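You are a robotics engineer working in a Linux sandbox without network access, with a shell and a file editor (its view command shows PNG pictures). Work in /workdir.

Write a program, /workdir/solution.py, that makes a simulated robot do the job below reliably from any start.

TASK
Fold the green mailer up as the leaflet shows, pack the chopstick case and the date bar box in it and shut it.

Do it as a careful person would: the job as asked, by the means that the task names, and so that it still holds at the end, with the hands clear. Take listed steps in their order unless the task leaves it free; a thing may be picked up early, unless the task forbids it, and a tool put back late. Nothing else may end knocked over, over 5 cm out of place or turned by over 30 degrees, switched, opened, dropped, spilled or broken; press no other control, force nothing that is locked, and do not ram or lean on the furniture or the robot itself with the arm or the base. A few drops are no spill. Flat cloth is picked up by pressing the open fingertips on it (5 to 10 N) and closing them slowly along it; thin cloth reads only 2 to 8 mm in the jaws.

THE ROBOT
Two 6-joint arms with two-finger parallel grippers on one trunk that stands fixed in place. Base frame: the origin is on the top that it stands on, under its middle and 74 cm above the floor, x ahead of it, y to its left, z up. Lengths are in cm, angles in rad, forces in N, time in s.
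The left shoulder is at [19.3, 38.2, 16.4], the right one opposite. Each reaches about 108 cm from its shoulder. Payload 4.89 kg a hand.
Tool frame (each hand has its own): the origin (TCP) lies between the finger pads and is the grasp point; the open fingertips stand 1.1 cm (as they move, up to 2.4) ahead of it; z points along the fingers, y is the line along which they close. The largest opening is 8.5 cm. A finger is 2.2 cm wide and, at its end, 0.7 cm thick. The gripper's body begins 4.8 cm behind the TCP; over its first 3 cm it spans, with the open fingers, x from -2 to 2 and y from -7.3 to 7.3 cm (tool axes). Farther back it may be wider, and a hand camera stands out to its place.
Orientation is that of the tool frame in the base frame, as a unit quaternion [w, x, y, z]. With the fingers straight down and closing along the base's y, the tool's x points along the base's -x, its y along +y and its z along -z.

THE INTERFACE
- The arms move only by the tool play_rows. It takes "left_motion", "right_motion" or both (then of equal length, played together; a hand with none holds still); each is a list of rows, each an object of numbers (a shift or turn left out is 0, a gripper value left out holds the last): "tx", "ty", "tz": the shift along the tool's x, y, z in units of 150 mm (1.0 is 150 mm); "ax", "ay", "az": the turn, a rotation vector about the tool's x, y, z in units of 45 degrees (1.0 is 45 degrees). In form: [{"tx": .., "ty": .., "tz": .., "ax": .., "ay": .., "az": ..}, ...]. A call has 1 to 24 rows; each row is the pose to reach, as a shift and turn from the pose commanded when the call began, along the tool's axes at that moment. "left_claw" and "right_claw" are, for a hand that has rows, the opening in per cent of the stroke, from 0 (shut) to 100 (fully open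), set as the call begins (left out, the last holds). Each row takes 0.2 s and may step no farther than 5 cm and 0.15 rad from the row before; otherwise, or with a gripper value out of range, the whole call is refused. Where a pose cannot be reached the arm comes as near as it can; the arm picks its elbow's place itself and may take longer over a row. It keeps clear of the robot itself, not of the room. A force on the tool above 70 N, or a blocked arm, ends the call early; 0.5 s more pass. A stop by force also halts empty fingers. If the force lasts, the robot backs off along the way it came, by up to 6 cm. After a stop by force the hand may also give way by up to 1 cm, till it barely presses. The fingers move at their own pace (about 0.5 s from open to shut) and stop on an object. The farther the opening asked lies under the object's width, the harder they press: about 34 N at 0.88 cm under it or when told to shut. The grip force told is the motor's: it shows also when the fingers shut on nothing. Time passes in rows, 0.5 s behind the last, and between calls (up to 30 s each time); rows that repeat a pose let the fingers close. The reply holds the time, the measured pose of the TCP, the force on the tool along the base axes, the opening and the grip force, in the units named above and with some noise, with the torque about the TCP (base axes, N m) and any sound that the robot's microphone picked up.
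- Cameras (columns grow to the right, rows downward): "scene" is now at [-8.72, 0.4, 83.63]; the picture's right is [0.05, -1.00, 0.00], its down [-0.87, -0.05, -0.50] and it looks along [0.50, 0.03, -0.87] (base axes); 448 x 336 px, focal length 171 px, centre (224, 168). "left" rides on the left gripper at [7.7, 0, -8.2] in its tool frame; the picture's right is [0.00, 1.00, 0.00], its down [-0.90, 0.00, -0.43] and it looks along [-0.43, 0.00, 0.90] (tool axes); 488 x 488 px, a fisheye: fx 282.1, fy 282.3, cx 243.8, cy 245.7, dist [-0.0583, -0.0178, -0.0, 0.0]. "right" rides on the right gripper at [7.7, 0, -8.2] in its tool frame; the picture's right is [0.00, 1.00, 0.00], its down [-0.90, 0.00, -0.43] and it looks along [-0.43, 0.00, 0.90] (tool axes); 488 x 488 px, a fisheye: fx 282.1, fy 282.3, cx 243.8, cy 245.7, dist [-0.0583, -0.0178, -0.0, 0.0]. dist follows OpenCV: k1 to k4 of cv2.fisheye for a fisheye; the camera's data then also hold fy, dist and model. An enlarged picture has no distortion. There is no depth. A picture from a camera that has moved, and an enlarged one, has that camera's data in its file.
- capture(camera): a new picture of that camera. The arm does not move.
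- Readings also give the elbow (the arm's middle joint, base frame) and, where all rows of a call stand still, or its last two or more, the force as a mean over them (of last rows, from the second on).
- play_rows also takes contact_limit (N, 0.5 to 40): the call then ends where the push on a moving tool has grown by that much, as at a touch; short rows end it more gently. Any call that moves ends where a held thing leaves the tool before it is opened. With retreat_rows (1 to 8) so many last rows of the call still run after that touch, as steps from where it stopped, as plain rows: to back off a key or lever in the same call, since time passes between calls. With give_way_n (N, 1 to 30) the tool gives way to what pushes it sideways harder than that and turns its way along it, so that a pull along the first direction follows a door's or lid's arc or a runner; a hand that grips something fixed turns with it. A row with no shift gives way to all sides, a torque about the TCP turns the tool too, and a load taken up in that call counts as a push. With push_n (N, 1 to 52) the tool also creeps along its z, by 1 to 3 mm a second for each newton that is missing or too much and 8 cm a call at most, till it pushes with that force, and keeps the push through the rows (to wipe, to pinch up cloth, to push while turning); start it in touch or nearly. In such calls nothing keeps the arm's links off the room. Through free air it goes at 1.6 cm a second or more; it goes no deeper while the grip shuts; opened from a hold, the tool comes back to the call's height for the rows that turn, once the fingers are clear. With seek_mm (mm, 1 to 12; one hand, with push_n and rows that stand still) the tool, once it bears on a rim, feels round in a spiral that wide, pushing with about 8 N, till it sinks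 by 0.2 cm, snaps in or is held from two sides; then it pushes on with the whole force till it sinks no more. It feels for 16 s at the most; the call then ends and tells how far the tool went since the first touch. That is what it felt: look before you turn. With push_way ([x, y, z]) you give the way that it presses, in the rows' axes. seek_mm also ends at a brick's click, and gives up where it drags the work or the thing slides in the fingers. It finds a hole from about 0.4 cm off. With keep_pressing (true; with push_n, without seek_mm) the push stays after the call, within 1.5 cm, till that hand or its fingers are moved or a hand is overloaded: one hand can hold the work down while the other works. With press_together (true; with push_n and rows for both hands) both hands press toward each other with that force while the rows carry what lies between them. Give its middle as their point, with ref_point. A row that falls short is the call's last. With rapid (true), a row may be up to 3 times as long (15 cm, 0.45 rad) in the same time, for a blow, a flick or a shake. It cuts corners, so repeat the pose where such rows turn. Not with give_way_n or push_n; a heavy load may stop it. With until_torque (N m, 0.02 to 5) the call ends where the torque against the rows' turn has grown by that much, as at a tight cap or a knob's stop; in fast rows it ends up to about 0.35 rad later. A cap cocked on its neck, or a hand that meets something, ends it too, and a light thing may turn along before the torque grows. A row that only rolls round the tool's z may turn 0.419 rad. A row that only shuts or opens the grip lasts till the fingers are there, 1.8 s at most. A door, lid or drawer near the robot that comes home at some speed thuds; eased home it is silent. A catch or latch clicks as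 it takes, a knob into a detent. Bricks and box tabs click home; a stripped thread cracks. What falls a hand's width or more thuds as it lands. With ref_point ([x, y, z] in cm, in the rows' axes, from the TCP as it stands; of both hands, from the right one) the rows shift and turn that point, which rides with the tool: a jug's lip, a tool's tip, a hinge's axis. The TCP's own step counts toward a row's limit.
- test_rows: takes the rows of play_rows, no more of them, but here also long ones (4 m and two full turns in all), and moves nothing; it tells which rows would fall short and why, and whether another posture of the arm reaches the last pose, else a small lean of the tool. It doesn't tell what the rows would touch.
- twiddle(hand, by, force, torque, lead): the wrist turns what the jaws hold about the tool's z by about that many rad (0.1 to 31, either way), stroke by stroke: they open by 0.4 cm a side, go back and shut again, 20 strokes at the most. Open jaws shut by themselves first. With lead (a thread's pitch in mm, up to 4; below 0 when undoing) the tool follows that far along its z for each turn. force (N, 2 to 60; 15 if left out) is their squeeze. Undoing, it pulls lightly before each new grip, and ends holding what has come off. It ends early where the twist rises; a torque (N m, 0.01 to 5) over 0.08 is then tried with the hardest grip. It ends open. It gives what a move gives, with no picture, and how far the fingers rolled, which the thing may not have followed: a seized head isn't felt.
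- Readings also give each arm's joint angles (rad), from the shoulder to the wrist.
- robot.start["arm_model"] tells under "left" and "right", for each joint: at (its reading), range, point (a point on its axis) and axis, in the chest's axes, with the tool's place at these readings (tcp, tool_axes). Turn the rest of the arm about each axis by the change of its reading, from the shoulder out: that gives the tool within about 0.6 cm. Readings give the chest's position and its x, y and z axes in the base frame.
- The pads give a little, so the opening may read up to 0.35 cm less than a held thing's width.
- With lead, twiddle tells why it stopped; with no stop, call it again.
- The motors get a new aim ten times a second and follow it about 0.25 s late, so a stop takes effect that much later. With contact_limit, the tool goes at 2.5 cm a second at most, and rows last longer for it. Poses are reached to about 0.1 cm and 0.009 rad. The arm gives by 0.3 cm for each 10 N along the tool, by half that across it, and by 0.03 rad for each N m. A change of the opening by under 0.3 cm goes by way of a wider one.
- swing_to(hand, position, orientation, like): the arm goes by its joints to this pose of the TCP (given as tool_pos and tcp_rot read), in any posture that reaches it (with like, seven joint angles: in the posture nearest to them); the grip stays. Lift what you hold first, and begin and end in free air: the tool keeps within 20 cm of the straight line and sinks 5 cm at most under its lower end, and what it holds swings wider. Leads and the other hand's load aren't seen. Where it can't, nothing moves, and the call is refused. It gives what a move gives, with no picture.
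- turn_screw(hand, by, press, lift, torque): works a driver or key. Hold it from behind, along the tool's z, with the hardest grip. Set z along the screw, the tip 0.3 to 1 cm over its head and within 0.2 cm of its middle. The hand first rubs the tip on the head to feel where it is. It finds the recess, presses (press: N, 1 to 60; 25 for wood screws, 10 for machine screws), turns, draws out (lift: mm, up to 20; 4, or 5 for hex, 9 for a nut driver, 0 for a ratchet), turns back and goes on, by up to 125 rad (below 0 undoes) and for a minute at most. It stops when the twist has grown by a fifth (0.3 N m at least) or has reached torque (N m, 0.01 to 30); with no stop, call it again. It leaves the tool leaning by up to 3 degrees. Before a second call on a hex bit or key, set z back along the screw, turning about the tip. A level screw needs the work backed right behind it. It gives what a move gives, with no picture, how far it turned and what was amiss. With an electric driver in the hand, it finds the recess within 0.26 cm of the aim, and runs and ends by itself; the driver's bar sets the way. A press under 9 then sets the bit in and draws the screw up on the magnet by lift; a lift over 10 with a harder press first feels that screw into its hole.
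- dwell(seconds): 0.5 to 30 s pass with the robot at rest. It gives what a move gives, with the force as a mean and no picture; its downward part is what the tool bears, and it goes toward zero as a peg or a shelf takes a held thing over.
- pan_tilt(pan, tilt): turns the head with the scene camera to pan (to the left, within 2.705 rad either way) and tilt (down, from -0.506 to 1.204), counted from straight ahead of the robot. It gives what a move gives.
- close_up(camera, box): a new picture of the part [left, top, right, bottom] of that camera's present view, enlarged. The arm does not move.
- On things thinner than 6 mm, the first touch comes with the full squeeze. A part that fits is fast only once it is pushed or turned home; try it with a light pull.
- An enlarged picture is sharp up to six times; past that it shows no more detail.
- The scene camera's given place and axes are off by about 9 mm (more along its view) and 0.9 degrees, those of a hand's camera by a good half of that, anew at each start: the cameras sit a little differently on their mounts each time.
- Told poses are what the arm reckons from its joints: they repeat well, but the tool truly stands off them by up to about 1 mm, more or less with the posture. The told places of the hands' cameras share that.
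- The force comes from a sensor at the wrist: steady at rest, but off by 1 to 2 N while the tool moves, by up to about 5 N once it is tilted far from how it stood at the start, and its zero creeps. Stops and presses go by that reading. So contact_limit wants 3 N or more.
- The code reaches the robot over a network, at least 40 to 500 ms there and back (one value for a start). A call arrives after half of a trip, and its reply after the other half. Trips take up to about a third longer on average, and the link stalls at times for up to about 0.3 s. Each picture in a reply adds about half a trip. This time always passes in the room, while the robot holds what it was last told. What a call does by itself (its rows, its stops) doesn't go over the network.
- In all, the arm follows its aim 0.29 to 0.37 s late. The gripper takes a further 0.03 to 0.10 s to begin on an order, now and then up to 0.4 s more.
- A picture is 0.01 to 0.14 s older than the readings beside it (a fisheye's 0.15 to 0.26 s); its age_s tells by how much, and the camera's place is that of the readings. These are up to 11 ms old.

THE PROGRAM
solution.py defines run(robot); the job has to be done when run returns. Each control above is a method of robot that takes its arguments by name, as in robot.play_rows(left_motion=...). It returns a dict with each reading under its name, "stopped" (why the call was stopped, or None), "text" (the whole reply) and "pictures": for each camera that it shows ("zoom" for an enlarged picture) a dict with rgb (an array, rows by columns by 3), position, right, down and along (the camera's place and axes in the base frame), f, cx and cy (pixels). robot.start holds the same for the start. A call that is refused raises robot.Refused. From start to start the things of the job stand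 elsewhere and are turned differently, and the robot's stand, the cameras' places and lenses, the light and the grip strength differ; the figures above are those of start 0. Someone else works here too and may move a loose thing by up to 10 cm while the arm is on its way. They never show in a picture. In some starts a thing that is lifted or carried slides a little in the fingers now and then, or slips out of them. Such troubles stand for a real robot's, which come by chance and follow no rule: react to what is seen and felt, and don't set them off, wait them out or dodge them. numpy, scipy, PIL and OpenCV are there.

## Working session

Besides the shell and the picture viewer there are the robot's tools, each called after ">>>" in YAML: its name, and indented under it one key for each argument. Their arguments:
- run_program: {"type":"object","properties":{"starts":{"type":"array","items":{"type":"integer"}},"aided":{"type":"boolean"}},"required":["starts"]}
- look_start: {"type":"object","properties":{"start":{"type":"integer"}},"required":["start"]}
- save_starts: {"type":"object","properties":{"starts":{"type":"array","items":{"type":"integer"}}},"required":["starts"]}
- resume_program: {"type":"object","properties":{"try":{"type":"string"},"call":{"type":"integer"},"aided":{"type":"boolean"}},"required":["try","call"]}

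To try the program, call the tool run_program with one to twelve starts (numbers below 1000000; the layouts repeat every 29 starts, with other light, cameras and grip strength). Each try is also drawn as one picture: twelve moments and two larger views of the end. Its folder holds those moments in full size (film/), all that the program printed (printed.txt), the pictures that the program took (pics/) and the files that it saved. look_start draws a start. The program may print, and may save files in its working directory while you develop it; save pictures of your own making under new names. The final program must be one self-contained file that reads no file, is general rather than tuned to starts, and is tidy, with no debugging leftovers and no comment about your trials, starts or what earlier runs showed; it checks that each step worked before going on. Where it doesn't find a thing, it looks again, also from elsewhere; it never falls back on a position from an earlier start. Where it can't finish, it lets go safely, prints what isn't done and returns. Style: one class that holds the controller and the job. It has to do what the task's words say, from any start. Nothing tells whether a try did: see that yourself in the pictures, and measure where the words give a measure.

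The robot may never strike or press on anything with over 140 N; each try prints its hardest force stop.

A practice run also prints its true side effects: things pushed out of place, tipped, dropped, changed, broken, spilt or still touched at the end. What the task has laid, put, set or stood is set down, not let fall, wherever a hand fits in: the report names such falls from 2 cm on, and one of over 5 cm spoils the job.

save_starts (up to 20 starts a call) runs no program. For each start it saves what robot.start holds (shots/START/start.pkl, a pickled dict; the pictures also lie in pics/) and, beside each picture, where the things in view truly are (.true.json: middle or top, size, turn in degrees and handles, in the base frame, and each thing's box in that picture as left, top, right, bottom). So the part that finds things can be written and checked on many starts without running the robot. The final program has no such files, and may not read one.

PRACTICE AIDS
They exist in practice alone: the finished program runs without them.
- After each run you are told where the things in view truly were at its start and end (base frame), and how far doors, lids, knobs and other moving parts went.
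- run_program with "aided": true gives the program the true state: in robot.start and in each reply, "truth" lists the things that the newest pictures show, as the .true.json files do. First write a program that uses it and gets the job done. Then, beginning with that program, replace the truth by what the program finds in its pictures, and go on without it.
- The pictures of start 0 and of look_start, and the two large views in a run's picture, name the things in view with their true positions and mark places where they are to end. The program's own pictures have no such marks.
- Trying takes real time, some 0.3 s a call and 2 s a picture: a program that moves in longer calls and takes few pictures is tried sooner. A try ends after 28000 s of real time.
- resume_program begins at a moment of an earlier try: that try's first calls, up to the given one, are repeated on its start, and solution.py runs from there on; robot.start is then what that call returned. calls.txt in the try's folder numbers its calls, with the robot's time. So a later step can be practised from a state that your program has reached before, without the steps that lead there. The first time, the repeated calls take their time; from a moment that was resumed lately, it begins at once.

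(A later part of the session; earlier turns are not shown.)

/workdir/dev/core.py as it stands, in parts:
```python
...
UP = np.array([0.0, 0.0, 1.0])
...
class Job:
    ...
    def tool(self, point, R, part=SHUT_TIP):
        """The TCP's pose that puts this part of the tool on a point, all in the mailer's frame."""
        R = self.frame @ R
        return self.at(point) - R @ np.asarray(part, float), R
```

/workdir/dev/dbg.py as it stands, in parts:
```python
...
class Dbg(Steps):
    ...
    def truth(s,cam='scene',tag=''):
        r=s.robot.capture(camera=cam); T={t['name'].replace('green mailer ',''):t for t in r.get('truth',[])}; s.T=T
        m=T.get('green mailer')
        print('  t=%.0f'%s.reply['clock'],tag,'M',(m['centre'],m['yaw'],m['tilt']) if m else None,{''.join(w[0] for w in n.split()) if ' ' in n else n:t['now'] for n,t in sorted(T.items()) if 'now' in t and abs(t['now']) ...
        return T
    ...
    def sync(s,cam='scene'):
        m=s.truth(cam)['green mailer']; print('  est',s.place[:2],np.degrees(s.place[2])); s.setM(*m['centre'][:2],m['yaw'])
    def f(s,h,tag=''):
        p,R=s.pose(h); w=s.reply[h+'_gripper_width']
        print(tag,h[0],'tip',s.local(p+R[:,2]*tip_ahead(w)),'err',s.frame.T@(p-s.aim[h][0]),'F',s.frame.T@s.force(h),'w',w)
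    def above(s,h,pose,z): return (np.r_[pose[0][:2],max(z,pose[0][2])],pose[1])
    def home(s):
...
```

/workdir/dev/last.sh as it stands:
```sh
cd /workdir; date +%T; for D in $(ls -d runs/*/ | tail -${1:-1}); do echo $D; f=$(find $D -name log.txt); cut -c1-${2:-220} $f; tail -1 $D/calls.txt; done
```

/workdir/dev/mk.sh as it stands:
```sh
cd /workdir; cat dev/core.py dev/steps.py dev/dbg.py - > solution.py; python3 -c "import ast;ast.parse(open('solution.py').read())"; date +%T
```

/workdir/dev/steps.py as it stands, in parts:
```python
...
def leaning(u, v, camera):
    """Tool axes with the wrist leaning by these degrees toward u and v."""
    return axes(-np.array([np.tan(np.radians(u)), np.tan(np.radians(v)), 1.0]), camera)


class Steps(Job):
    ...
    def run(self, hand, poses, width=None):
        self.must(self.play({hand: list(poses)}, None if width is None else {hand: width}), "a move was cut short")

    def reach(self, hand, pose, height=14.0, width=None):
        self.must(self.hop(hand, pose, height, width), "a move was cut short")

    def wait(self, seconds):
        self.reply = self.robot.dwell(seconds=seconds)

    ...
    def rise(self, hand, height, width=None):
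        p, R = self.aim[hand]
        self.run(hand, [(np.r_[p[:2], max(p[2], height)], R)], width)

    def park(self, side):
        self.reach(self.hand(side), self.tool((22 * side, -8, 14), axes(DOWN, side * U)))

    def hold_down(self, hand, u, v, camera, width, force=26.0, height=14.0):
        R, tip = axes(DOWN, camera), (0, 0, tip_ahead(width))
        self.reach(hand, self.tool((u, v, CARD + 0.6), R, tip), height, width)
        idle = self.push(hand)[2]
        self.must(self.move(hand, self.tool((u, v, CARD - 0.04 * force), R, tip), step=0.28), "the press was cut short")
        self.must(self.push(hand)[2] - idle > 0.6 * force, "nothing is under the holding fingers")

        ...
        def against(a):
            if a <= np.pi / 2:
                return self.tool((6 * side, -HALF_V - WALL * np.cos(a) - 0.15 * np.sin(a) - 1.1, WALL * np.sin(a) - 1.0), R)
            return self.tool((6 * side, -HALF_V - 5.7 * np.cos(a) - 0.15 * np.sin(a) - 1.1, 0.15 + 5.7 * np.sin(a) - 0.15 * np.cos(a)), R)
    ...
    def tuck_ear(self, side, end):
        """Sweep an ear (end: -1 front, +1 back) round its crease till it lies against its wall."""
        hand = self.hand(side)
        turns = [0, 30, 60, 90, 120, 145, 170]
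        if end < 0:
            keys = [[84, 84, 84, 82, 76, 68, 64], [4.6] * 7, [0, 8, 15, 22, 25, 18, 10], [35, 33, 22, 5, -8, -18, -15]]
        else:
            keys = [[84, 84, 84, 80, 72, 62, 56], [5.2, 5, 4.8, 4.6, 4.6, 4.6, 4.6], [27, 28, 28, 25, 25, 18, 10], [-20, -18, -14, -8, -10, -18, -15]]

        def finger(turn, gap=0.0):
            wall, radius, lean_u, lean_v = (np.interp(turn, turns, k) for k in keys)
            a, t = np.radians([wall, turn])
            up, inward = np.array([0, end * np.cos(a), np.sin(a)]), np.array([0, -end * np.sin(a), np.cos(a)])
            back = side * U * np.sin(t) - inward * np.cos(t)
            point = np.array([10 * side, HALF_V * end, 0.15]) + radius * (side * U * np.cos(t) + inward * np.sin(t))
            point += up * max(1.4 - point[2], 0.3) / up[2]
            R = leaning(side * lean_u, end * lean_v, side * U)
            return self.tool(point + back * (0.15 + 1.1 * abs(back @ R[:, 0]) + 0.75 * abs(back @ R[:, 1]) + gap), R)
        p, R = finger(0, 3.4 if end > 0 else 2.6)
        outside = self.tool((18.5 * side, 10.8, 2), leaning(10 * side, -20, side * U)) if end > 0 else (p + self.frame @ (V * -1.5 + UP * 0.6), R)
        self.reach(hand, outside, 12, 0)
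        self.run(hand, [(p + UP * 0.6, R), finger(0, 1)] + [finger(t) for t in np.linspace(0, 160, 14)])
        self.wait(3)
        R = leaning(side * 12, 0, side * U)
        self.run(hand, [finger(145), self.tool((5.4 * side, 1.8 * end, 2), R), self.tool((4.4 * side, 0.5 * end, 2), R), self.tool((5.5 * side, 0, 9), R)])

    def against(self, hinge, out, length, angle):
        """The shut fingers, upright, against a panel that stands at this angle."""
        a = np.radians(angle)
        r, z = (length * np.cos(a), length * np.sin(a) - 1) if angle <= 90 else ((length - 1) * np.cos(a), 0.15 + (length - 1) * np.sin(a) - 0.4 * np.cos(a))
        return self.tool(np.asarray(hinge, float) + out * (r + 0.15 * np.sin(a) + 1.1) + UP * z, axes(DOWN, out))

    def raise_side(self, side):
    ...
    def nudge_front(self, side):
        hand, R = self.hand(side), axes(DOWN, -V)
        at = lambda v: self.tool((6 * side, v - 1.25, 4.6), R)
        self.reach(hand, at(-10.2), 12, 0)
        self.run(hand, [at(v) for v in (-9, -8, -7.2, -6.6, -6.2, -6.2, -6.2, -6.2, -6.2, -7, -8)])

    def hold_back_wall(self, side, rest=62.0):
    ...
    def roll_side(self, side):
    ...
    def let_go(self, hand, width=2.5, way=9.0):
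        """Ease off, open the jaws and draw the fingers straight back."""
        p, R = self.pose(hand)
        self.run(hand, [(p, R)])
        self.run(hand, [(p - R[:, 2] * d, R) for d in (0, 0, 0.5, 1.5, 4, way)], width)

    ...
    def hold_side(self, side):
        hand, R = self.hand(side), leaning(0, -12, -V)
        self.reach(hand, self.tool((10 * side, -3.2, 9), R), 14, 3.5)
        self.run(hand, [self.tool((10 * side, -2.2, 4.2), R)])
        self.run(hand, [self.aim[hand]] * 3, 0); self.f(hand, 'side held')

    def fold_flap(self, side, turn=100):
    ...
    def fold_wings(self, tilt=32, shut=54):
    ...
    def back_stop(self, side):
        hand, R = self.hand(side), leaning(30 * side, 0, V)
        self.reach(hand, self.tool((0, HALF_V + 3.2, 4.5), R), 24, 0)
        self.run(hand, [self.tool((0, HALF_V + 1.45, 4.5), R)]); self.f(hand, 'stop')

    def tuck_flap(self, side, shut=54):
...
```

>>> run_program:
  starts: [0,29]
  aided: true

```text
start 0: the program ran to its end; ended at 258 s after 124 calls; force stops 1, the hardest at 82 N; side effects: parcel is still touched; parcel left back ear is still touched; parcel right side is still touched; parcel right inner is still touched; parcel left side is still touched; picture: runs/032_start0/film.png
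truly, at the start (base frame, cm): green mailer middle [25.3, 2.1, 0.2], turned 79.0 degrees; chopstick case middle [20.5, -36.6, 1.0], turned 145.0 degrees; green mailer inside top [24.9, 2.2, 0.3], turned 79.0 degrees; date bar box middle [19.1, 33.5, 1.0], turned 45.0 degrees; green mailer left front ear middle [32.4, -12.4, 0.2], turned to -0.0 degrees (shut 90.0, open 0.0); green mailer front wall middle [34.9, 0.3, 0.2], turned to 0.0 degrees (shut 90.0, open 0.0)
truly, at the end (base frame, cm): green mailer middle [29.7, -0.1, 0.2], turned 91.0 degrees; chopstick case middle [20.5, -36.6, 1.0], turned 145.0 degrees; green mailer inside top [29.3, -0.1, 0.3], turned 91.0 degrees; date bar box middle [19.1, 33.5, 1.0], turned 45.0 degrees; green mailer right wall top middle [29.5, 10.2, 7.2], turned to 5.0 degrees (shut 90.0, open 0.0); green mailer right inner wall middle [29.5, 6.9, 6.9], turned to 96.2 degrees (shut 90.0, open 0.0); green mailer right outer wall middle [29.5, 10.2, 3.5], turned to 90.2 degrees (shut 90.0, open 0.0); green mailer left back ear middle [24.7, -10.2, 4.3], turned to 89.1 degrees (shut 90.0, open 0.0); green mailer right back ear middle [24.2, 9.8, 4.3], turned to 90.1 degrees (shut 90.0, open 0.0); green mailer left outer wall middle [30.1, -13.8, 0.2], turned to -0.0 degrees (shut 90.0, open 0.0); green mailer left front ear middle [34.0, -9.9, 3.7], turned to 91.5 degrees (shut 90.0, open 0.0); green mailer right front ear middle [33.5, 10.0, 3.7], turned to 91.0 degrees (shut 90.0, open 0.0); green mailer left wall top middle [30.2, -17.4, 0.2], turned to 0.1 degrees (shut 90.0, open 0.0); green mailer left inner wall middle [30.3, -21.1, 0.2], turned to 0.0 degrees (shut 90.0, open 0.0); green mailer back wall middle [21.8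, -0.3, 3.2], turned to 63.0 degrees (shut 90.0, open 0.0); green mailer right lid wing middle [17.2, 11.3, 11.8], turned to 1.2 degrees (shut 90.0, open 0.0)
truly, parts that move: green mailer left front ear turns from 90 (shut) to 0 (open) degrees: -0 at the start, -10.9 to 160.3 on the way, 91.5 at the end; green mailer front wall turns from 90 (shut) to 0 (open) degrees: 0 at the start, 0 to 140.2 on the way, 82.1 at the end; green mailer right inner wall turns from 90 (shut) to 0 (open) degrees: 0 at the start, 0 to 154.2 on the way, 96.2 at the end; green mailer right wall top turns from 90 (shut) to 0 (open) degrees: 0 at the start, 0 to 25.8 on the way, 5 at the end; green mailer right front ear turns from 90 (shut) to 0 (open) degrees: -0 at the start, -10.9 to 159.3 on the way, 91 at the end; green mailer right outer wall turns from 90 (shut) to 0 (open) degrees: 0 at the start, -0.1 to 90.7 on the way, 90.2 at the end; green mailer left inner wall turns from 90 (shut) to 0 (open) degrees: 0 at the start, 0 to 0 on the way, 0 at the end; green mailer left wall top turns from 90 (shut) to 0 (open) degrees: 0 at the start, 0 to 0.1 on the way, 0.1 at the end

start 29: the program ran to its end; ended at 55 s after 666 calls; force stops 3, the hardest at 70 N; side effects: none; picture: runs/032_start29/film.png
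truly, at the start (base frame, cm): green mailer middle [25.3, 2.1, 0.2], turned 79.0 degrees; chopstick case middle [20.5, -36.6, 1.0], turned 145.0 degrees; green mailer inside top [24.9, 2.2, 0.3], turned 79.0 degrees; date bar box middle [19.1, 33.5, 1.0], turned 45.0 degrees
truly, at the end (base frame, cm): green mailer middle [25.3, 2.1, 0.2], turned 79.0 degrees; chopstick case middle [20.5, -36.6, 1.0], turned 145.0 degrees; green mailer inside top [24.9, 2.2, 0.3], turned 79.0 degrees; date bar box middle [19.1, 33.5, 1.0], turned 45.0 degrees; green mailer right inner wall middle [29.2, 22.7, 0.2], turned to 0.0 degrees (shut 90.0, open 0.0); green mailer right wall top middle [28.6, 19.2, 0.2], turned to 0.0 degrees (shut 90.0, open 0.0); green mailer right front ear middle [37.2, 12.9, 0.2], turned to -0.0 degrees (shut 90.0, open 0.0); green mailer right outer wall middle [27.9, 15.5, 0.2], turned to 0.0 degrees (shut 90.0, open 0.0); green mailer right back ear middle [18.3, 16.5, 0.2], turned to 0.0 degrees (shut 90.0, open 0.0); green mailer front wall middle [34.9, 0.3, 0.2], turned to 0.0 degrees (shut 90.0, open 0.0)
truly, parts that move: green mailer right inner wall turns from 90 (shut) to 0 (open) degrees: 0 at the start, 0 to 0 on the way, 0 at the end; green mailer right wall top turns from 90 (shut) to 0 (open) degrees: 0 at the start, 0 to 0 on the way, 0 at the end; green mailer right front ear turns from 90 (shut) to 0 (open) degrees: -0 at the start, -0 to -0 on the way, -0 at the end; green mailer right outer wall turns from 90 (shut) to 0 (open) degrees: 0 at the start, 0 to 0 on the way, 0 at the end; green mailer left front ear turns from 90 (shut) to 0 (open) degrees: -0 at the start, -0 to -0 on the way, -0 at the end; green mailer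 right back ear turns from 90 (shut) to 0 (open) degrees: 0 at the start, 0 to 0 on the way, 0 at the end; green mailer left outer wall turns from 90 (shut) to 0 (open) degrees: 0 at the start, 0 to 0 on the way, 0 at the end; green mailer front wall turns from 90 (shut) to 0 (open) degrees: 0 at the start, 0 to 0 on the way, 0 at the end
```

```bash
cd /workdir; bash dev/last.sh 2 230 | grep -v "^STOP stopped in row" | awk 'BEGIN{p=1} {print}' | cut -c1-215 | tail -175 | sed -e 's/: /:/g' -e "s/'//g" -e 's/, /,/g'
```

```text
16:05:56
runs/032_start0/
  t=0  M ([25.3,2.1,0.2],79.0,0) {}
  est [0. 0.] 0.0
pried off -0.05 r tip [  2.51 -11.     5.82] err [ 0.01 -0.31  0.36] F [-0.13 -8.79  6.8 ] w 0.0
base up r tip [-4.01  3.24 16.48] err [-0.01 -0.02  0.07] F [ 0.  -3.3  2.9] w 0.32
  t=42  M ([25.2,-0.1,6.3],89.0,75) {bw:74.9,fw:16.6,row:1.8}
base 30 r tip [-3.97 -4.71 10.53] err [ 0.03 -0.    0.14] F [-0.8 -2.8  3.3] w 0.32
  t=50  M ([29.1,0.0,3.3],90.0,29) {bw:29.6,fw:60.8,low:1.0}
base 0 r tip [-4.01 -6.35  4.1 ] err [-0.01  0.03  0.11] F [-0.9  1.2  7.4] w 0.29
  t=60  M ([38.4,-0.1,0.2],90.0,0) {bw:29.7,fw:89.1}
behind l tip [12.61 22.52  4.21] err [-0.    0.   -0.03] F [ 0.3 -0.8 -1.1] w 0.0
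V r tip [-4.04 -2.66 12.99] err [-0.04 -0.01 -0.05] F [-0.5 -1.6 -1. ] w 0.32
 l tip [12.59  7.17 15.78] err [-0.02 -0.07 -0.05] F [-0.4  0.5 -0.8] w 0.0
  t=66  M ([36.1,-0.1,5.2],89.0,37) {bw:126.2,fw:52.8,lid:7.3,rlw:4.0}
  t=77  M ([38.4,-0.1,0.3],90.0,1) {bw:68.0,fw:88.6,lid:1.1}
over r tip [-6.   -3.19  3.93] err [ 0.   -0.2   0.31] F [-1.6 -6.1  6.1] w 0.0
  t=96  M ([29.9,0.0,0.2],90.0,0) {bw:65.7,fw:139.5,lfe:-8.3,rfe:-8.3}
  t=115  M ([29.9,0.0,0.2],90.0,0) {bw:65.7,fw:82.8}
  est [30.  0.] 90.0
  t=148  M ([29.9,-0.1,0.2],90.0,0) {fw:75.4,lbe:85.7,lfe:91.7,rlw:1.3}
  est [29.9  0. ] 90.0
  t=176  M ([30.0,-0.2,0.2],90.0,0) {bw:36.0,fw:75.3,lbe:85.6,lfe:91.6,rbe:84.7,rfe:91.0,rlw:1.3}
pried off -0.16 l tip [22.1  -0.07  5.62] err [ 0.15 -0.06  0.25] F [ 8.2  1.5 10.2] w 0.0
pried off 0.09 l tip [15.1  -0.04  6.26] err [ 0.06 -0.04  0.03] F [ 3.1 -0.5  0.8] w 0.0
outer l tip [11.73 -1.01  6.34] err [ 0.02 -0.01 -0.06] F [ 2.5  1.  -0.6] w 0.0
  t=206  M ([30.0,-0.2,0.2],91.0,0) {bw:36.1,fw:75.3,lbe:85.5,lfe:91.6,rbe:91.9,rfe:90.9,riw:85.0,row:88.5,rwt:10.7}
  t=210  M ([30.0,-0.2,0.2],91.0,0) {bw:36.1,fw:75.3,lbe:85.5,lfe:91.6,rbe:84.7,rfe:90.9,riw:85.0,row:46.5,rwt:10.7}
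  t=223  M ([29.9,-0.2,0.2],91.0,0) {bw:36.2,fw:82.6,lbe:85.5,lfe:91.6,rfe:90.9,riw:85.0,row:46.4,rwt:10.7}
  est [29.9  -0.18] 90.0
ear pinched r tip [-9.95  2.92  2.18] err [ 0.05 -0.02  0.03] F [0.11 0.4  0.3 ] w 0.29
ear up r tip [-9.9   2.38  0.45] err [ 0.1  -0.22  0.76] F [-3.12 -1.35 23.3 ] w 0.25
  t=232  M ([29.7,0.0,0.2],92.0,0) {bw:62.6,fw:82.6,lbe:89.4,lfe:91.5,rfe:90.8,riw:85.0,rwt:10.7}
down l tip [8.26 2.43 4.48] err [-0.04 -0.17  0.63] F [ 5.72  0.9  22.4 ] w 6.19
  t=245  M ([29.7,0.0,0.2],92.0,0) {bw:62.8,fw:82.2,lbe:89.3,lfe:91.5,rfe:92.6,riw:97.3,rlw:1.2,row:90.7,rwt:2.2}
shut l tip [9.48 2.5  4.26] err [-0.53 -0.13  0.48] F [-12.39   0.62  18.4 ] w 4.0
  t=250  M ([29.7,0.0,0.2],92.0,0) {bw:62.9,fw:82.1,lbe:89.1,lfe:91.5,rfe:91.0,riw:97.4,rlw:1.2,row:89.8,rwt:4.6}
  ?? stops so far 1,the hardest at 82 N
FAILED a move was cut short
 l tip [9.62 2.95 5.05] err [0. 0. 0.] F [ 3.64  2.44 13.5 ] w 3.67
 r tip [-9.95  2.32  0.43] err [0. 0. 0.] F [-3.5  -0.04  3.2 ] w 0.25
  t=258  M ([29.7,-0.1,0.2],91.0,0) {bw:63.0,fw:82.1,lbe:89.0,lfe:91.5,rfe:91.1,riw:95.7,rlw:1.2,row:90.2,rwt:5.4}
124 258.3 s capture
runs/032_start29/
  ?? stops so far 1,the hardest at 70 N
False [-1.049,-0.394,0.0,1.899,1.504,1.567,-1.953]
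  ?? stops so far 2,the hardest at 70 N
False [-1.087,-0.436,0.0,1.932,1.539,1.618,-1.897]
  ?? stops so far 3,the hardest at 70 N
False [-1.14,-0.471,0.0,1.963,1.587,1.67,-1.81]
0 c r15 near J1* B5 J1 B5 B3 B0 | far O1 O2 O2 O2 O8 O8
0 d r16 near B1 B2 B2 B5 B3 B4 | far O11 O1 O4 O4 O2 O4
1 c r25 near J1* ok J1* ok J1 B5 | far J8 J8 J3 O6 O12 O14
1 d r23 near ok - B2 B2 B9* B0* | far ok - O3* O8* ok -
2 c r16 near J1* ok J1 B2 J1 B3 | far O7 O2 O1 O3 O5 O5
2 d r15 near B6* B1* B2 B1 B6 B5 | far ok - O6 O6 O8 O8
3 c r17 near J1 B2 B2 B2 B0 B2 | far O6 O6 O9 O0 O2 O7
3 d r17 near J1* B7 J1 B1 J1 B2 | far O4 O4 O4 O4 O9 O9
4 c r21 near J1* ok J1 B3 J1 B2 | far O3 O6 O2 O5 O9 O1
4 d r21 near J1* ok B3 B0 B2 B0 | far O2 O5 O5 O7 O5 O5
5 c r14 near J1* B6 J1 B2 J1 B3 | far O2 O3 O3 O4 O2 O2
5 d r19 near J1* ok J1* B4* B2 B0 | far O2* O6 O2 O2 O1 O11
6 c r17 near J1* ok J1 B6 J1 B3 | far O8 O10 O13 O1 O6 O6
6 d r18 near J1* ok J1 B3 B2 B5 | far O7 O2 O2 O3 O1 O3
7 c r22 near B2 B2 B3 B3 B1* B1* | far O5 O8 O7 O9 O9 O7
7 d r15 near B5 B5 B7 J1 B4 B5 | far B2 B2 O1 O1 O5 O5
8 c r17 near J1* B7 J1 B4 B2 B2 | far O0 O5 O1 O5 O4 O8
8 d r18 near J1* ok J1 B2 B2 B6 | far O1 O3 O1 O2 O2 O4
9 c r19 near ok - B8* B7 B2* B6* | far O4* O4* O3* O3* O5p O5p
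9 d r20 near J1* ok J1 B4 J1 B4 | far O8* O6* O11 O2 O1 O1
10 c r21 near ok - B3 B3 B1 B0 | far B8 O6* O2* O7 O9 O6
10 d r18 near J1* ok J1 B4 J1 B1 | far O2 O2 O1 O2 O5 O4
11 c r18 near J1* ok J1 B3 J1 B2 | far O5 O9 O8 O1 O1 O1
11 d r15 near B1 B2 B3 B1 B1 B2 | far O13 O2 O1 O4 O3 O6
12 c r15 near B4 B4 B7 B4 B4 B4 | far B2 B2 O9 O9 O5 O5
12 d r23 near J1* ok J1 B2 J1 B1 | far J1 J1 O3 O6 O8 O8
13 c r16 near J1* ok J1 B1 B2 B1 | far O5 O7 O10 O0 O8 O8
13 d r16 near B2 B2 B3 B2 B2 B2 | far B5* B6* O8* O8 O6 O5
14 c r26 near J1* ok J1* ok J1* B2 | far J3 J3 J1 J1 O9 O3
14 d r17 near J1* B3 J1 B4 J1 B2 | far O4 O6 O1 O1 O9 O9
15 c r34 near ok - ok - ok - | far ok - ok - ok -
15 d r14 near B2 B2 B1 B1 B2 B1 | far O13 O4 O4 O8 O4 O3
16 c r15 near B7 B2 B1 B5 B4 B4 | far O1* O2 O5 O6 O9 O9
16 d r28 near ok - ok - B5* B9* | far J4 J4 ok - O6 O2
17 c r13 near J1 B2 J1 B1 B2 B2 | far O9 O2 O7 O4 O1 O3
17 d r21 near ok - B3 B4 J1* B4* | far O1p O1p O2* O2* ok -
18 c r33 near J1* ok J2* ok J2* ok | far J6 J6 J9 J9 J12 O6
18 d r20 near ok - B7* B7 B2* B3* | far O1 O0 O6 O6 O4* O4*
19 c r18 near B3 B6 B4 B3 B3* B8* | far O7 O0 O6 O8 O6 O9
19 d r16 near B5* B0* B2 B2 B6 B2 | far ok - O8 O8 O1 O1
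20 c r20 near ok - B7* B7 J0* B6 | far O2p O2p O5* O5* O9* O1p
20 d r15 near B2* B1* B0 B0 B1 B4 | far O8 O9 O3 O3 O4 O9
21 c r21 near ok - B3 B3 B4 B2 | far B5 B5 O2* O3* O3 O4
21 d r19 near J1* ok J1 B3 J1 B2 | far O4 O8 O7 O9 O8 O8
22 c r28 near J0* ok J1* ok J1* ok | far ok - ok - J3 J8
22 d r18 near B1 B1 B2 B4 B4* B8* | far O4 O4 O3 O3 O2 O2*
23 c r28 near ok - ok - B3 B3 | far ok - O5p O5* O6 O7
23 d r22 near J1* ok J2 B3 J2 B2 | far O9 O6 O2 O6 O6 O6
24 c r15 near B2p ok B1 B5 B3 B1 | far O2 O4 O5 O1 O4 O2
24 d r16 near J1* ok J1 B3 J1 B2 | far O11 O1 O1 O3 O5 O5
25 c r23 near J1* ok J1 B2 J1 B2 | far J4 J4 J6 O13 O2 O2
25 d r40 near ok - ok - ok - | far ok - ok - ok -
26 c r16 near B7* B2* B4 B3 B2 B2 | far O9 O7 O2 O1 O3 O2
26 d r27 near ok - ok - B2 B2 | far J2* J3* O3* O5* O7 O7
27 c r23 near J1* ok J0 B2 J0 B0 | far ok - O2 O2 O5 O5
27 d r23 near ok - B2 B2 B3 B1 | far B7 B7 O9p O9p O3 O2
28 c r21 near J1* ok J1 B3 J1 B2 | far O7* O6 O5 O8 O3 O3
28 d r16 near B5* B1* B2 B3 B0 B2 | far O7 O5 O9 O1 O0 O4
{the arm would meet the other arm,joint 3 at its end (1 is at the shoulder),joint 6 at its end (1 is at the shoulder),"the arm would meet the robots body"}
666 54.5 s test_rows
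```

```bash
cd /workdir; ls runs/032_start0/film runs/032_start0/pics | tr '\n' ' '; sed -n 52,82p runs/032_start0/calls.txt | tr '\n' ';'; grep -n "bw" runs/02[3-6]_start0/log.txt | cut -c1-170 | head -30; grep -n "^def main" -A14 runs/026_start0/solution.py | cut -c1-200;  grep -n "^def main" -A14 runs/025_start0/solution.py | cut -c1-200
```

```text
runs/032_start0/film: 00_0s.png 01_17s.png 02_37s.png 03_57s.png 04_72s.png 05_92s.png 06_115s.png 07_137s.png 08_170s.png 09_209s.png 10_232s.png 11_258s.png  runs/032_start0/pics: 000_left.json 000_left.png 000_right.json 000_right.png 000_scene.json 000_scene.png 001_scene.json 001_scene.png 026_scene.json 026_scene.png 032_scene.json 032_scene.png 038_scene.json 038_scene.png 042_scene.json 042_scene.png 047_scene.json 047_scene.png 058_scene.json 058_scene.png 066_scene.json 066_scene.png 084_scene.json 084_scene.png 097_scene.json 097_scene.png 116_left.json 116_left.png 120_left.json 120_left.png 127_scene.json 127_scene.png 133_scene.json 133_scene.png 141_left.json 141_left.png 147_left.json 147_left.png 150_scene.json 150_scene.png 52 115.0 s capture;53 117.2 s play_rows;54 119.0 s play_rows;55 121.1 s play_rows;56 125.3 s play_rows;57 128.9 s dwell;58 131.0 s play_rows;59 133.3 s play_rows;60 137.2 s play_rows;61 140.8 s dwell;62 142.9 s play_rows;63 144.6 s play_rows;64 145.8 s play_rows;65 147.7 s play_rows;66 147.8 s capture;67 149.9 s play_rows;68 151.8 s play_rows;69 153.9 s play_rows;70 158.0 s play_rows;71 161.6 s dwell;72 163.7 s play_rows;73 166.0 s play_rows;74 169.9 s play_rows;75 173.5 s dwell;76 175.6 s play_rows;77 175.7 s capture;78 178.1 s play_rows;79 179.8 s play_rows;80 180.7 s play_rows;81 181.6 s play_rows;82 182.5 s play_rows;runs/023_start0/log.txt:1:  t=80  M ([29.9, -0.1, 0.2], 90.0, 0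) {'bw': 66.7, 'fw': 89.2, 'rlw': 1.4}
runs/023_start0/log.txt:4:  t=97  M ([32.5, -0.1, 0.2], 90.0, 0) {'bw': 65.7, 'fw': 140.0, 'lfe': -9.3, 'rfe': -9.3, 'rlw': 1.4}
runs/023_start0/log.txt:5:  t=108  M ([32.4, -0.1, 0.2], 90.0, 0) {'bw': 65.7, 'fw': 83.2, 'rlw': 1.4}
runs/023_start0/log.txt:7:  t=121  M ([32.4, -0.1, 0.2], 90.0, 0) {'bw': 65.6, 'fw': 81.2}
runs/023_start0/log.txt:13:  t=124  M ([32.5, -0.1, 0.2], 90.0, 0) {'bw': 65.6, 'fw': 80.7, 'rlw': 1.4}
runs/025_start0/log.txt:1:  t=120  M ([29.9, -0.1, 0.2], 90.0, 0) {'bw': 65.4, 'fw': 82.5}
runs/025_start0/log.txt:4:  t=125  M ([29.9, -0.1, 0.2], 90.0, 0) {'bw': 76.4, 'fw': 82.2, 'rbe': 90.1, 'rlw': 1.4}
runs/025_start0/log.txt:6:  t=127  M ([29.9, -0.1, 0.2], 90.0, 0) {'bw': 60.3, 'fw': 82.2, 'rbe': 168.0, 'rlw': 1.4}
runs/025_start0/log.txt:7:  t=133  M ([29.9, -0.1, 0.2], 90.0, 0) {'bw': 60.3, 'fw': 82.2, 'rbe': 96.6, 'rlw': 1.4}
runs/025_start0/log.txt:9:  t=138  M ([29.9, -0.1, 0.2], 90.0, 0) {'bw': 60.3, 'fw': 82.1, 'rbe': 96.6, 'rfe': 89.9}
runs/025_start0/log.txt:11:  t=141  M ([29.9, -0.1, 0.2], 90.0, 0) {'bw': 60.5, 'fw': 70.4, 'rbe': 96.6, 'rfe': 172.0}
runs/025_start0/log.txt:12:  t=146  M ([29.9, -0.1, 0.2], 90.0, 0) {'bw': 55.4, 'fw': 70.6, 'rbe': 93.3, 'rfe': 99.1, 'rlw': 1.3}
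runs/025_start0/log.txt:16:  t=172  M ([29.9, -0.1, 0.2], 90.0, 0) {'bw': 55.5, 'fw': 70.6, 'rbe': 93.3, 'rfe': 99.0, 'riw': 89.2, 'rwt': 11.6}
runs/025_start0/log.txt:18:  t=176  M ([29.9, -0.1, 0.2], 90.0, 0) {'bw': 56.2, 'fw': 70.6, 'rbe': 108.5, 'rfe': 99.0, 'riw': 79.5, 'rlw': 1.3, 'row': 89.6, 'rwt': 9.8}
runs/025_start0/log.txt:19:  t=178  M ([29.9, -0.1, 0.2], 90.0, 0) {'bw': 56.2, 'fw': 70.6, 'rfe': 99.0, 'riw': 79.5, 'rlw': 1.3, 'row': 43.0, 'rwt': 9.8}
runs/025_start0/log.txt:20:  t=182  M ([29.9, -0.1, 0.2], 90.0, 0) {'bw': 56.2, 'fw': 70.6, 'rfe': 99.0, 'riw': 79.5, 'row': 43.0, 'rwt': 9.8}
runs/025_start0/log.txt:22:  t=184  M ([29.9, -0.1, 0.2], 90.0, 0) {'bw': 56.6, 'fw': 70.6, 'rfe': 99.0, 'riw': 78.3, 'rlw': 1.3, 'row': 87.6, 'rwt': 9.7}
runs/025_start0/log.txt:24:  t=189  M ([29.9, -0.1, 0.2], 90.0, 0) {'bw': 58.2, 'fw': 70.6, 'rfe': 99.0, 'riw': 94.0, 'rlw': 1.3, 'row': 88.6, 'rwt': -2.8}
runs/025_start0/log.txt:26:  t=190  M ([29.9, -0.1, 0.2], 90.0, 0) {'bw': 58.2, 'fw': 70.6, 'rfe': 99.0, 'riw': 94.0, 'rlw': 1.3, 'row': 83.8}
runs/025_start0/log.txt:28:  t=191  M ([29.9, -0.1, 0.2], 90.0, 0) {'bw': 58.3, 'fw': 70.6, 'rfe': 99.0, 'riw': 94.5, 'row': 76.4}
runs/025_start0/log.txt:30:  t=192  M ([29.9, -0.1, 0.2], 90.0, 0) {'bw': 58.3, 'fw': 70.6, 'rfe': 99.0, 'riw': 88.7, 'row': 75.6, 'rwt': -1.3}
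runs/025_start0/log.txt:32:  t=194  M ([29.9, -0.1, 0.2], 90.0, 0) {'bw': 58.3, 'fw': 70.6, 'rfe': 99.0, 'riw': 91.4, 'row': 71.3}
runs/025_start0/log.txt:34:  t=195  M ([29.9, -0.1, 0.2], 90.0, 0) {'bw': 58.3, 'fw': 70.6, 'rfe': 99.0, 'riw': 91.3, 'row': 71.3}
runs/025_start0/log.txt:35:  t=197  M ([29.9, -0.1, 0.2], 90.0, 0) {'bw': 58.3, 'fw': 70.6, 'rfe': 99.0, 'riw': 91.2, 'row': 71.3}
runs/025_start0/log.txt:37:  t=199  M ([29.9, -0.1, 0.2], 90.0, 0) {'bw': 58.4, 'fw': 70.6, 'rfe': 99.0, 'riw': 79.2, 'rlw': 1.3, 'row': 39.7}
runs/026_start0/log.txt:1:  t=120  M ([29.9, -0.1, 0.2], 90.0, 0) {'bw': 65.4, 'fw': 82.5}
runs/026_start0/log.txt:3:  t=144  M ([29.9, -0.1, 0.2], 90.0, 0) {'bw': 64.2, 'fw': 74.4, 'rbe': 86.3, 'rfe': 92.3, 'rlw': 1.3}
runs/026_start0/log.txt:5:  t=153  M ([29.9, -0.1, 0.2], 90.0, 0) {'bw': 64.2, 'fw': 74.4, 'rbe': 86.3, 'rfe': 92.2, 'rlw': 1.3}
runs/026_start0/log.txt:6:  t=177  M ([29.9, -0.1, 0.2], 90.0, 0) {'bw': 62.5, 'fw': 75.1, 'lbe': 86.1, 'lfe': 92.1, 'rbe': 86.3, 'rfe': 92.2}
runs/026_start0/log.txt:8:  t=186  M ([29.9, -0.1, 0.2], 90.0, 0) {'bw': 62.5, 'fw': 75.1, 'lbe': 86.1, 'lfe': 92.0, 'rbe': 86.3, 'rfe': 92.2}
447:def main(b,robot):
448-    b.sync()
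449-    b.tuck_ear(1,1); b.tuck_ear(1,-1); b.truth('left')
450-    b.park(1); b.park(-1); b.hold_down('left',6.5,0,U,7,22); b.truth()
451-    b.tuck_ear(-1,1); b.tuck_ear(-1,-1); b.truth('right')
452-    b.park(-1); b.park(1); b.hold_down('right',-5,0,-U,4,24); b.sync()
453-    b.raise_side(1); b.nudge_front(1); b.park(1); b.truth()
454-    b.hold_back_wall(-1); b.truth()
455-    b.roll_side(1)
456-    b.run('left',[b.aim['left']]*3,4); b.truth('left'); b.rise('left',16); b.truth()
424:def main(b,robot):
425-    b.sync()
426-    b.tuck_ear(1,1); b.tuck_ear(1,-1)
427-    b.rise('right',11); b.hold_down('right',-6,0,-U,4,24,11)
428-    b.raise_side(1); b.roll_side(1)
429-    b.run('left',[b.aim['left']]*3,4); b.truth('left'); b.rise('left',16); b.truth()
```

View /workdir/runs/032_start0/film.png

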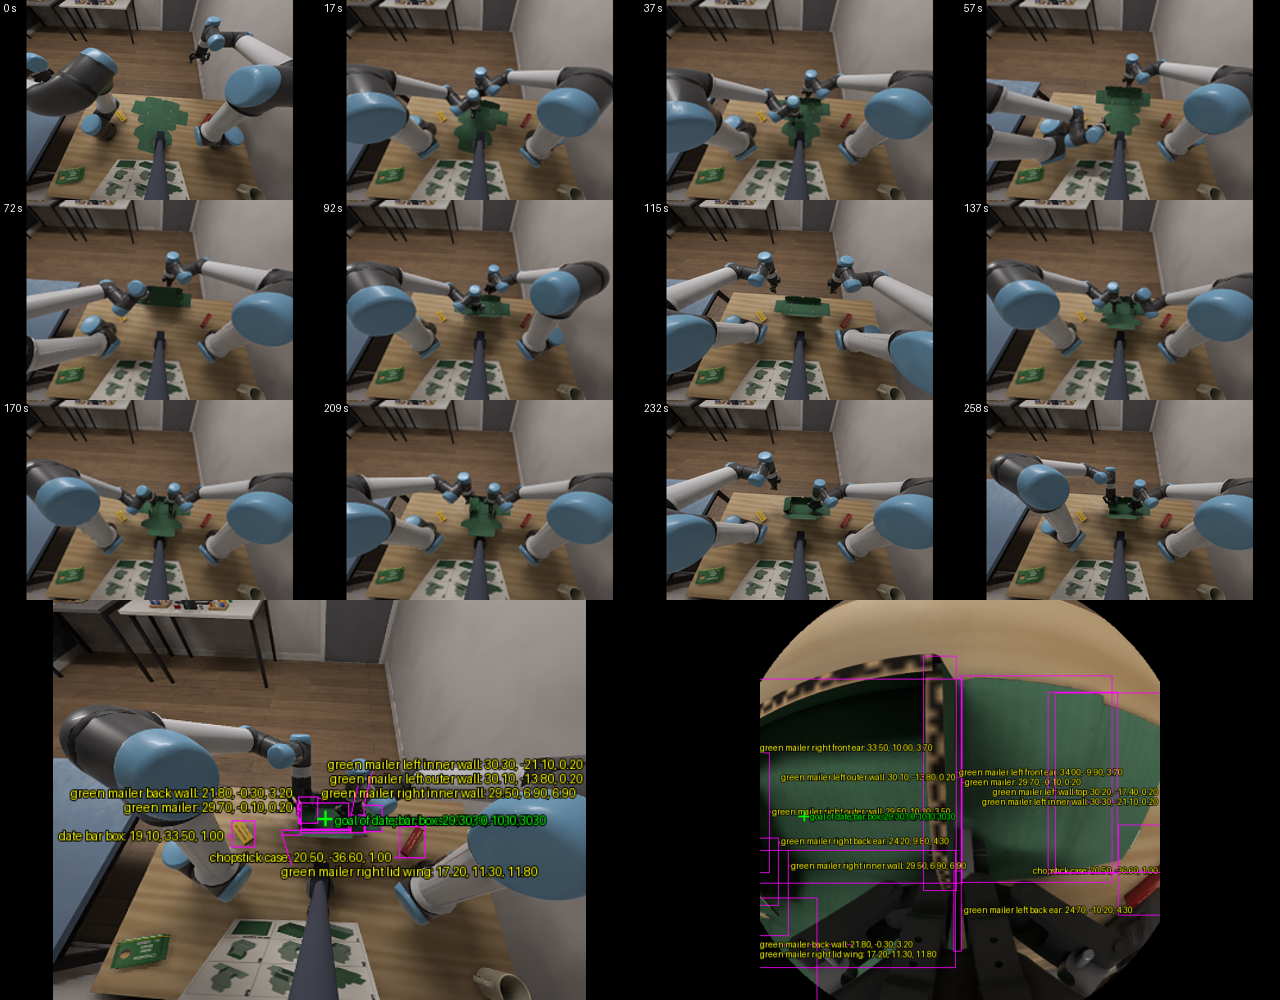

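```bash
cd /workdir; python3 - <<'E'
s=open('dev/steps.py').read()
old=s[s.index("        self.reach(hand, outside, 12, 0)"):s.index("    def against(self")]
new='''        self.reach(hand, outside, 12, 0); self.dbg(hand, 'outside')
        self.run(hand, [(p + UP * 0.6, R), finger(0, 1)]); self.dbg(hand, 'behind')
        for part in np.array_split(np.linspace(0, 160, 14), 4 if self.fine else 1):
            self.run(hand, [finger(t) for t in part]); self.dbg(hand, 'ear %.0f' % part[-1])
        self.wait(3)
        R = leaning(side * 12, 0, side * U)
        self.run(hand, [finger(145), self.tool((5.4 * side, 1.8 * end, 2), R), self.tool((4.4 * side, 0.5 * end, 2), R), self.tool((5.5 * side, 0, 9), R)]); self.dbg(hand, 'out')

'''
s=s.replace(old,new)
open('dev/steps.py','w').write(s)
s=open('dev/dbg.py').read()
s=s.replace("    def above(s","    fine=False\n    def dbg(s,h,tag=''):\n        if s.fine: s.f(h,tag); s.truth()\n    def ang(s,n,d):\n        for c in ('scene','left','right'):\n            T=s.truth(c)\n            if n in T: return T[n]['now']\n        return d\n    def above(s")
open('dev/dbg.py','w').write(s)
E
cat > dev/last.sh <<'E'
cd /workdir; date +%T; for D in $(ls -d runs/*/ | tail -${1:-1}); do echo $D; f=$(find $D -name log.txt); grep -v "^STOP stopped in row.*left the tool" $f | sed -e 's/: /:/g' -e "s/'//g" -e 's/, /,/g' -e 's/  */ /g' -e 's/\[ /[/g' -e 's/ \]/]/g' | cut -c1-${2:-200}; tail -1 $D/calls.txt; done
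E
bash dev/mk.sh <<'E'
def main(b,robot):
    b.sync(); b.fine=True
    b.hold_down('left',6.5,0,U,7,22); b.truth(); b.tuck_ear(-1,1); b.fine=False; b.tuck_ear(-1,-1); b.park(-1); b.park(1); b.sync()
    b.hold_down('right',-6.5,0,-U,7,22); b.tuck_ear(1,1); b.tuck_ear(1,-1); b.truth()
    b.raise_side(1); b.nudge_front(1); b.park(1); b.rise('right',14); b.sync()
    b.hold_back_wall(-1,b.ang('back wall',62)); b.roll_side(1); b.let_go('right'); b.sync()
    b.raise_side(-1); b.roll_side(-1); b.let_go('right'); b.park(-1); b.let_go('left'); b.park(1); b.sync()
    b.hold_side(1); b.fold_flap(-1); b.let_go('left',3.5); b.sync()
    b.fold_wings(); b.park(-1); b.sync()
    b.back_stop(1); b.tuck_flap(-1); b.park(-1); b.rise('left',20); b.park(1); b.wait(5); b.truth()
E
```

```text
16:21:24
```

>>> resume_program:
  try: "032_start0"
  call: 52
  aided: true

```text
start 0: the program ran to its end; ended at 400 s after 189 calls; force stops 0; side effects: none; picture: runs/033_start0/film.png
truly, at the start (base frame, cm): green mailer middle [25.3, 2.1, 0.2], turned 79.0 degrees; chopstick case middle [20.5, -36.6, 1.0], turned 145.0 degrees; green mailer inside top [24.9, 2.2, 0.3], turned 79.0 degrees; date bar box middle [19.1, 33.5, 1.0], turned 45.0 degrees; green mailer left front ear middle [32.4, -12.4, 0.2], turned to -0.0 degrees (shut 90.0, open 0.0); green mailer front wall middle [34.9, 0.3, 0.2], turned to 0.0 degrees (shut 90.0, open 0.0)
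truly, at the end (base frame, cm): green mailer middle [29.5, 0.1, 0.2], turned 92.0 degrees; chopstick case middle [20.5, -36.6, 1.0], turned 145.0 degrees; green mailer inside top [29.1, 0.1, 0.3], turned 92.0 degrees; date bar box middle [19.1, 33.5, 1.0], turned 45.0 degrees; green mailer tuck flap middle [25.2, -0.1, 21.1], turned to 55.2 degrees (shut 90.0, open 0.0); green mailer right lid wing middle [22.3, 11.5, 13.2], turned to 1.1 degrees (shut 90.0, open 0.0); green mailer lid middle [22.8, -0.2, 13.1], turned to 1.4 degrees (shut 90.0, open 0.0); green mailer left lid wing middle [23.2, -11.9, 13.2], turned to 0.1 degrees (shut 90.0, open 0.0); green mailer right wall top middle [29.1, 10.1, 6.9], turned to 90.4 degrees (shut 90.0, open 0.0); green mailer left wall top middle [29.8, -9.9, 6.9], turned to 89.7 degrees (shut 90.0, open 0.0); green mailer front wall middle [36.1, 0.3, 3.5], turned to 85.5 degrees (shut 90.0, open 0.0); green mailer left front ear middle [33.6, -9.8, 3.6], turned to 89.5 degrees (shut 90.0, open 0.0); green mailer right outer wall middle [29.0, 10.4, 3.5], turned to 89.6 degrees (shut 90.0, open 0.0); green mailer right inner wall middle [29.1, 9.7, 3.5], turned to 89.0 degrees (shut 90.0, open 0.0); green mailer left outer wall middle [29.9, -10.3, 3.5], turned to 89.6 degrees (shut 90.0, open 0.0); green mailer right front ear middle [32.8, 10.2, 3.6], turned to 89.5 degrees (shut 90.0, open 0.0)
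truly, parts that move: green mailer left front ear turns from 90 (shut) to 0 (open) degrees: -0 at the start, -10.9 to 159.5 on the way, 89.5 at the end; green mailer front wall turns from 90 (shut) to 0 (open) degrees: 0 at the start, 0 to 140.2 on the way, 85.5 at the end; green mailer right inner wall turns from 90 (shut) to 0 (open) degrees: 0 at the start, 0 to 154.2 on the way, 89 at the end; green mailer right wall top turns from 90 (shut) to 0 (open) degrees: 0 at the start, 0 to 92.4 on the way, 90.4 at the end; green mailer right front ear turns from 90 (shut) to 0 (open) degrees: -0 at the start, -10.9 to 159.8 on the way, 89.5 at the end; green mailer right outer wall turns from 90 (shut) to 0 (open) degrees: 0 at the start, -0.1 to 90.5 on the way, 89.6 at the end; green mailer left inner wall turns from 90 (shut) to 0 (open) degrees: 0 at the start, 0 to 154.2 on the way, 89.6 at the end; green mailer left wall top turns from 90 (shut) to 0 (open) degrees: 0 at the start, 0 to 90.9 on the way, 89.7 at the end
```

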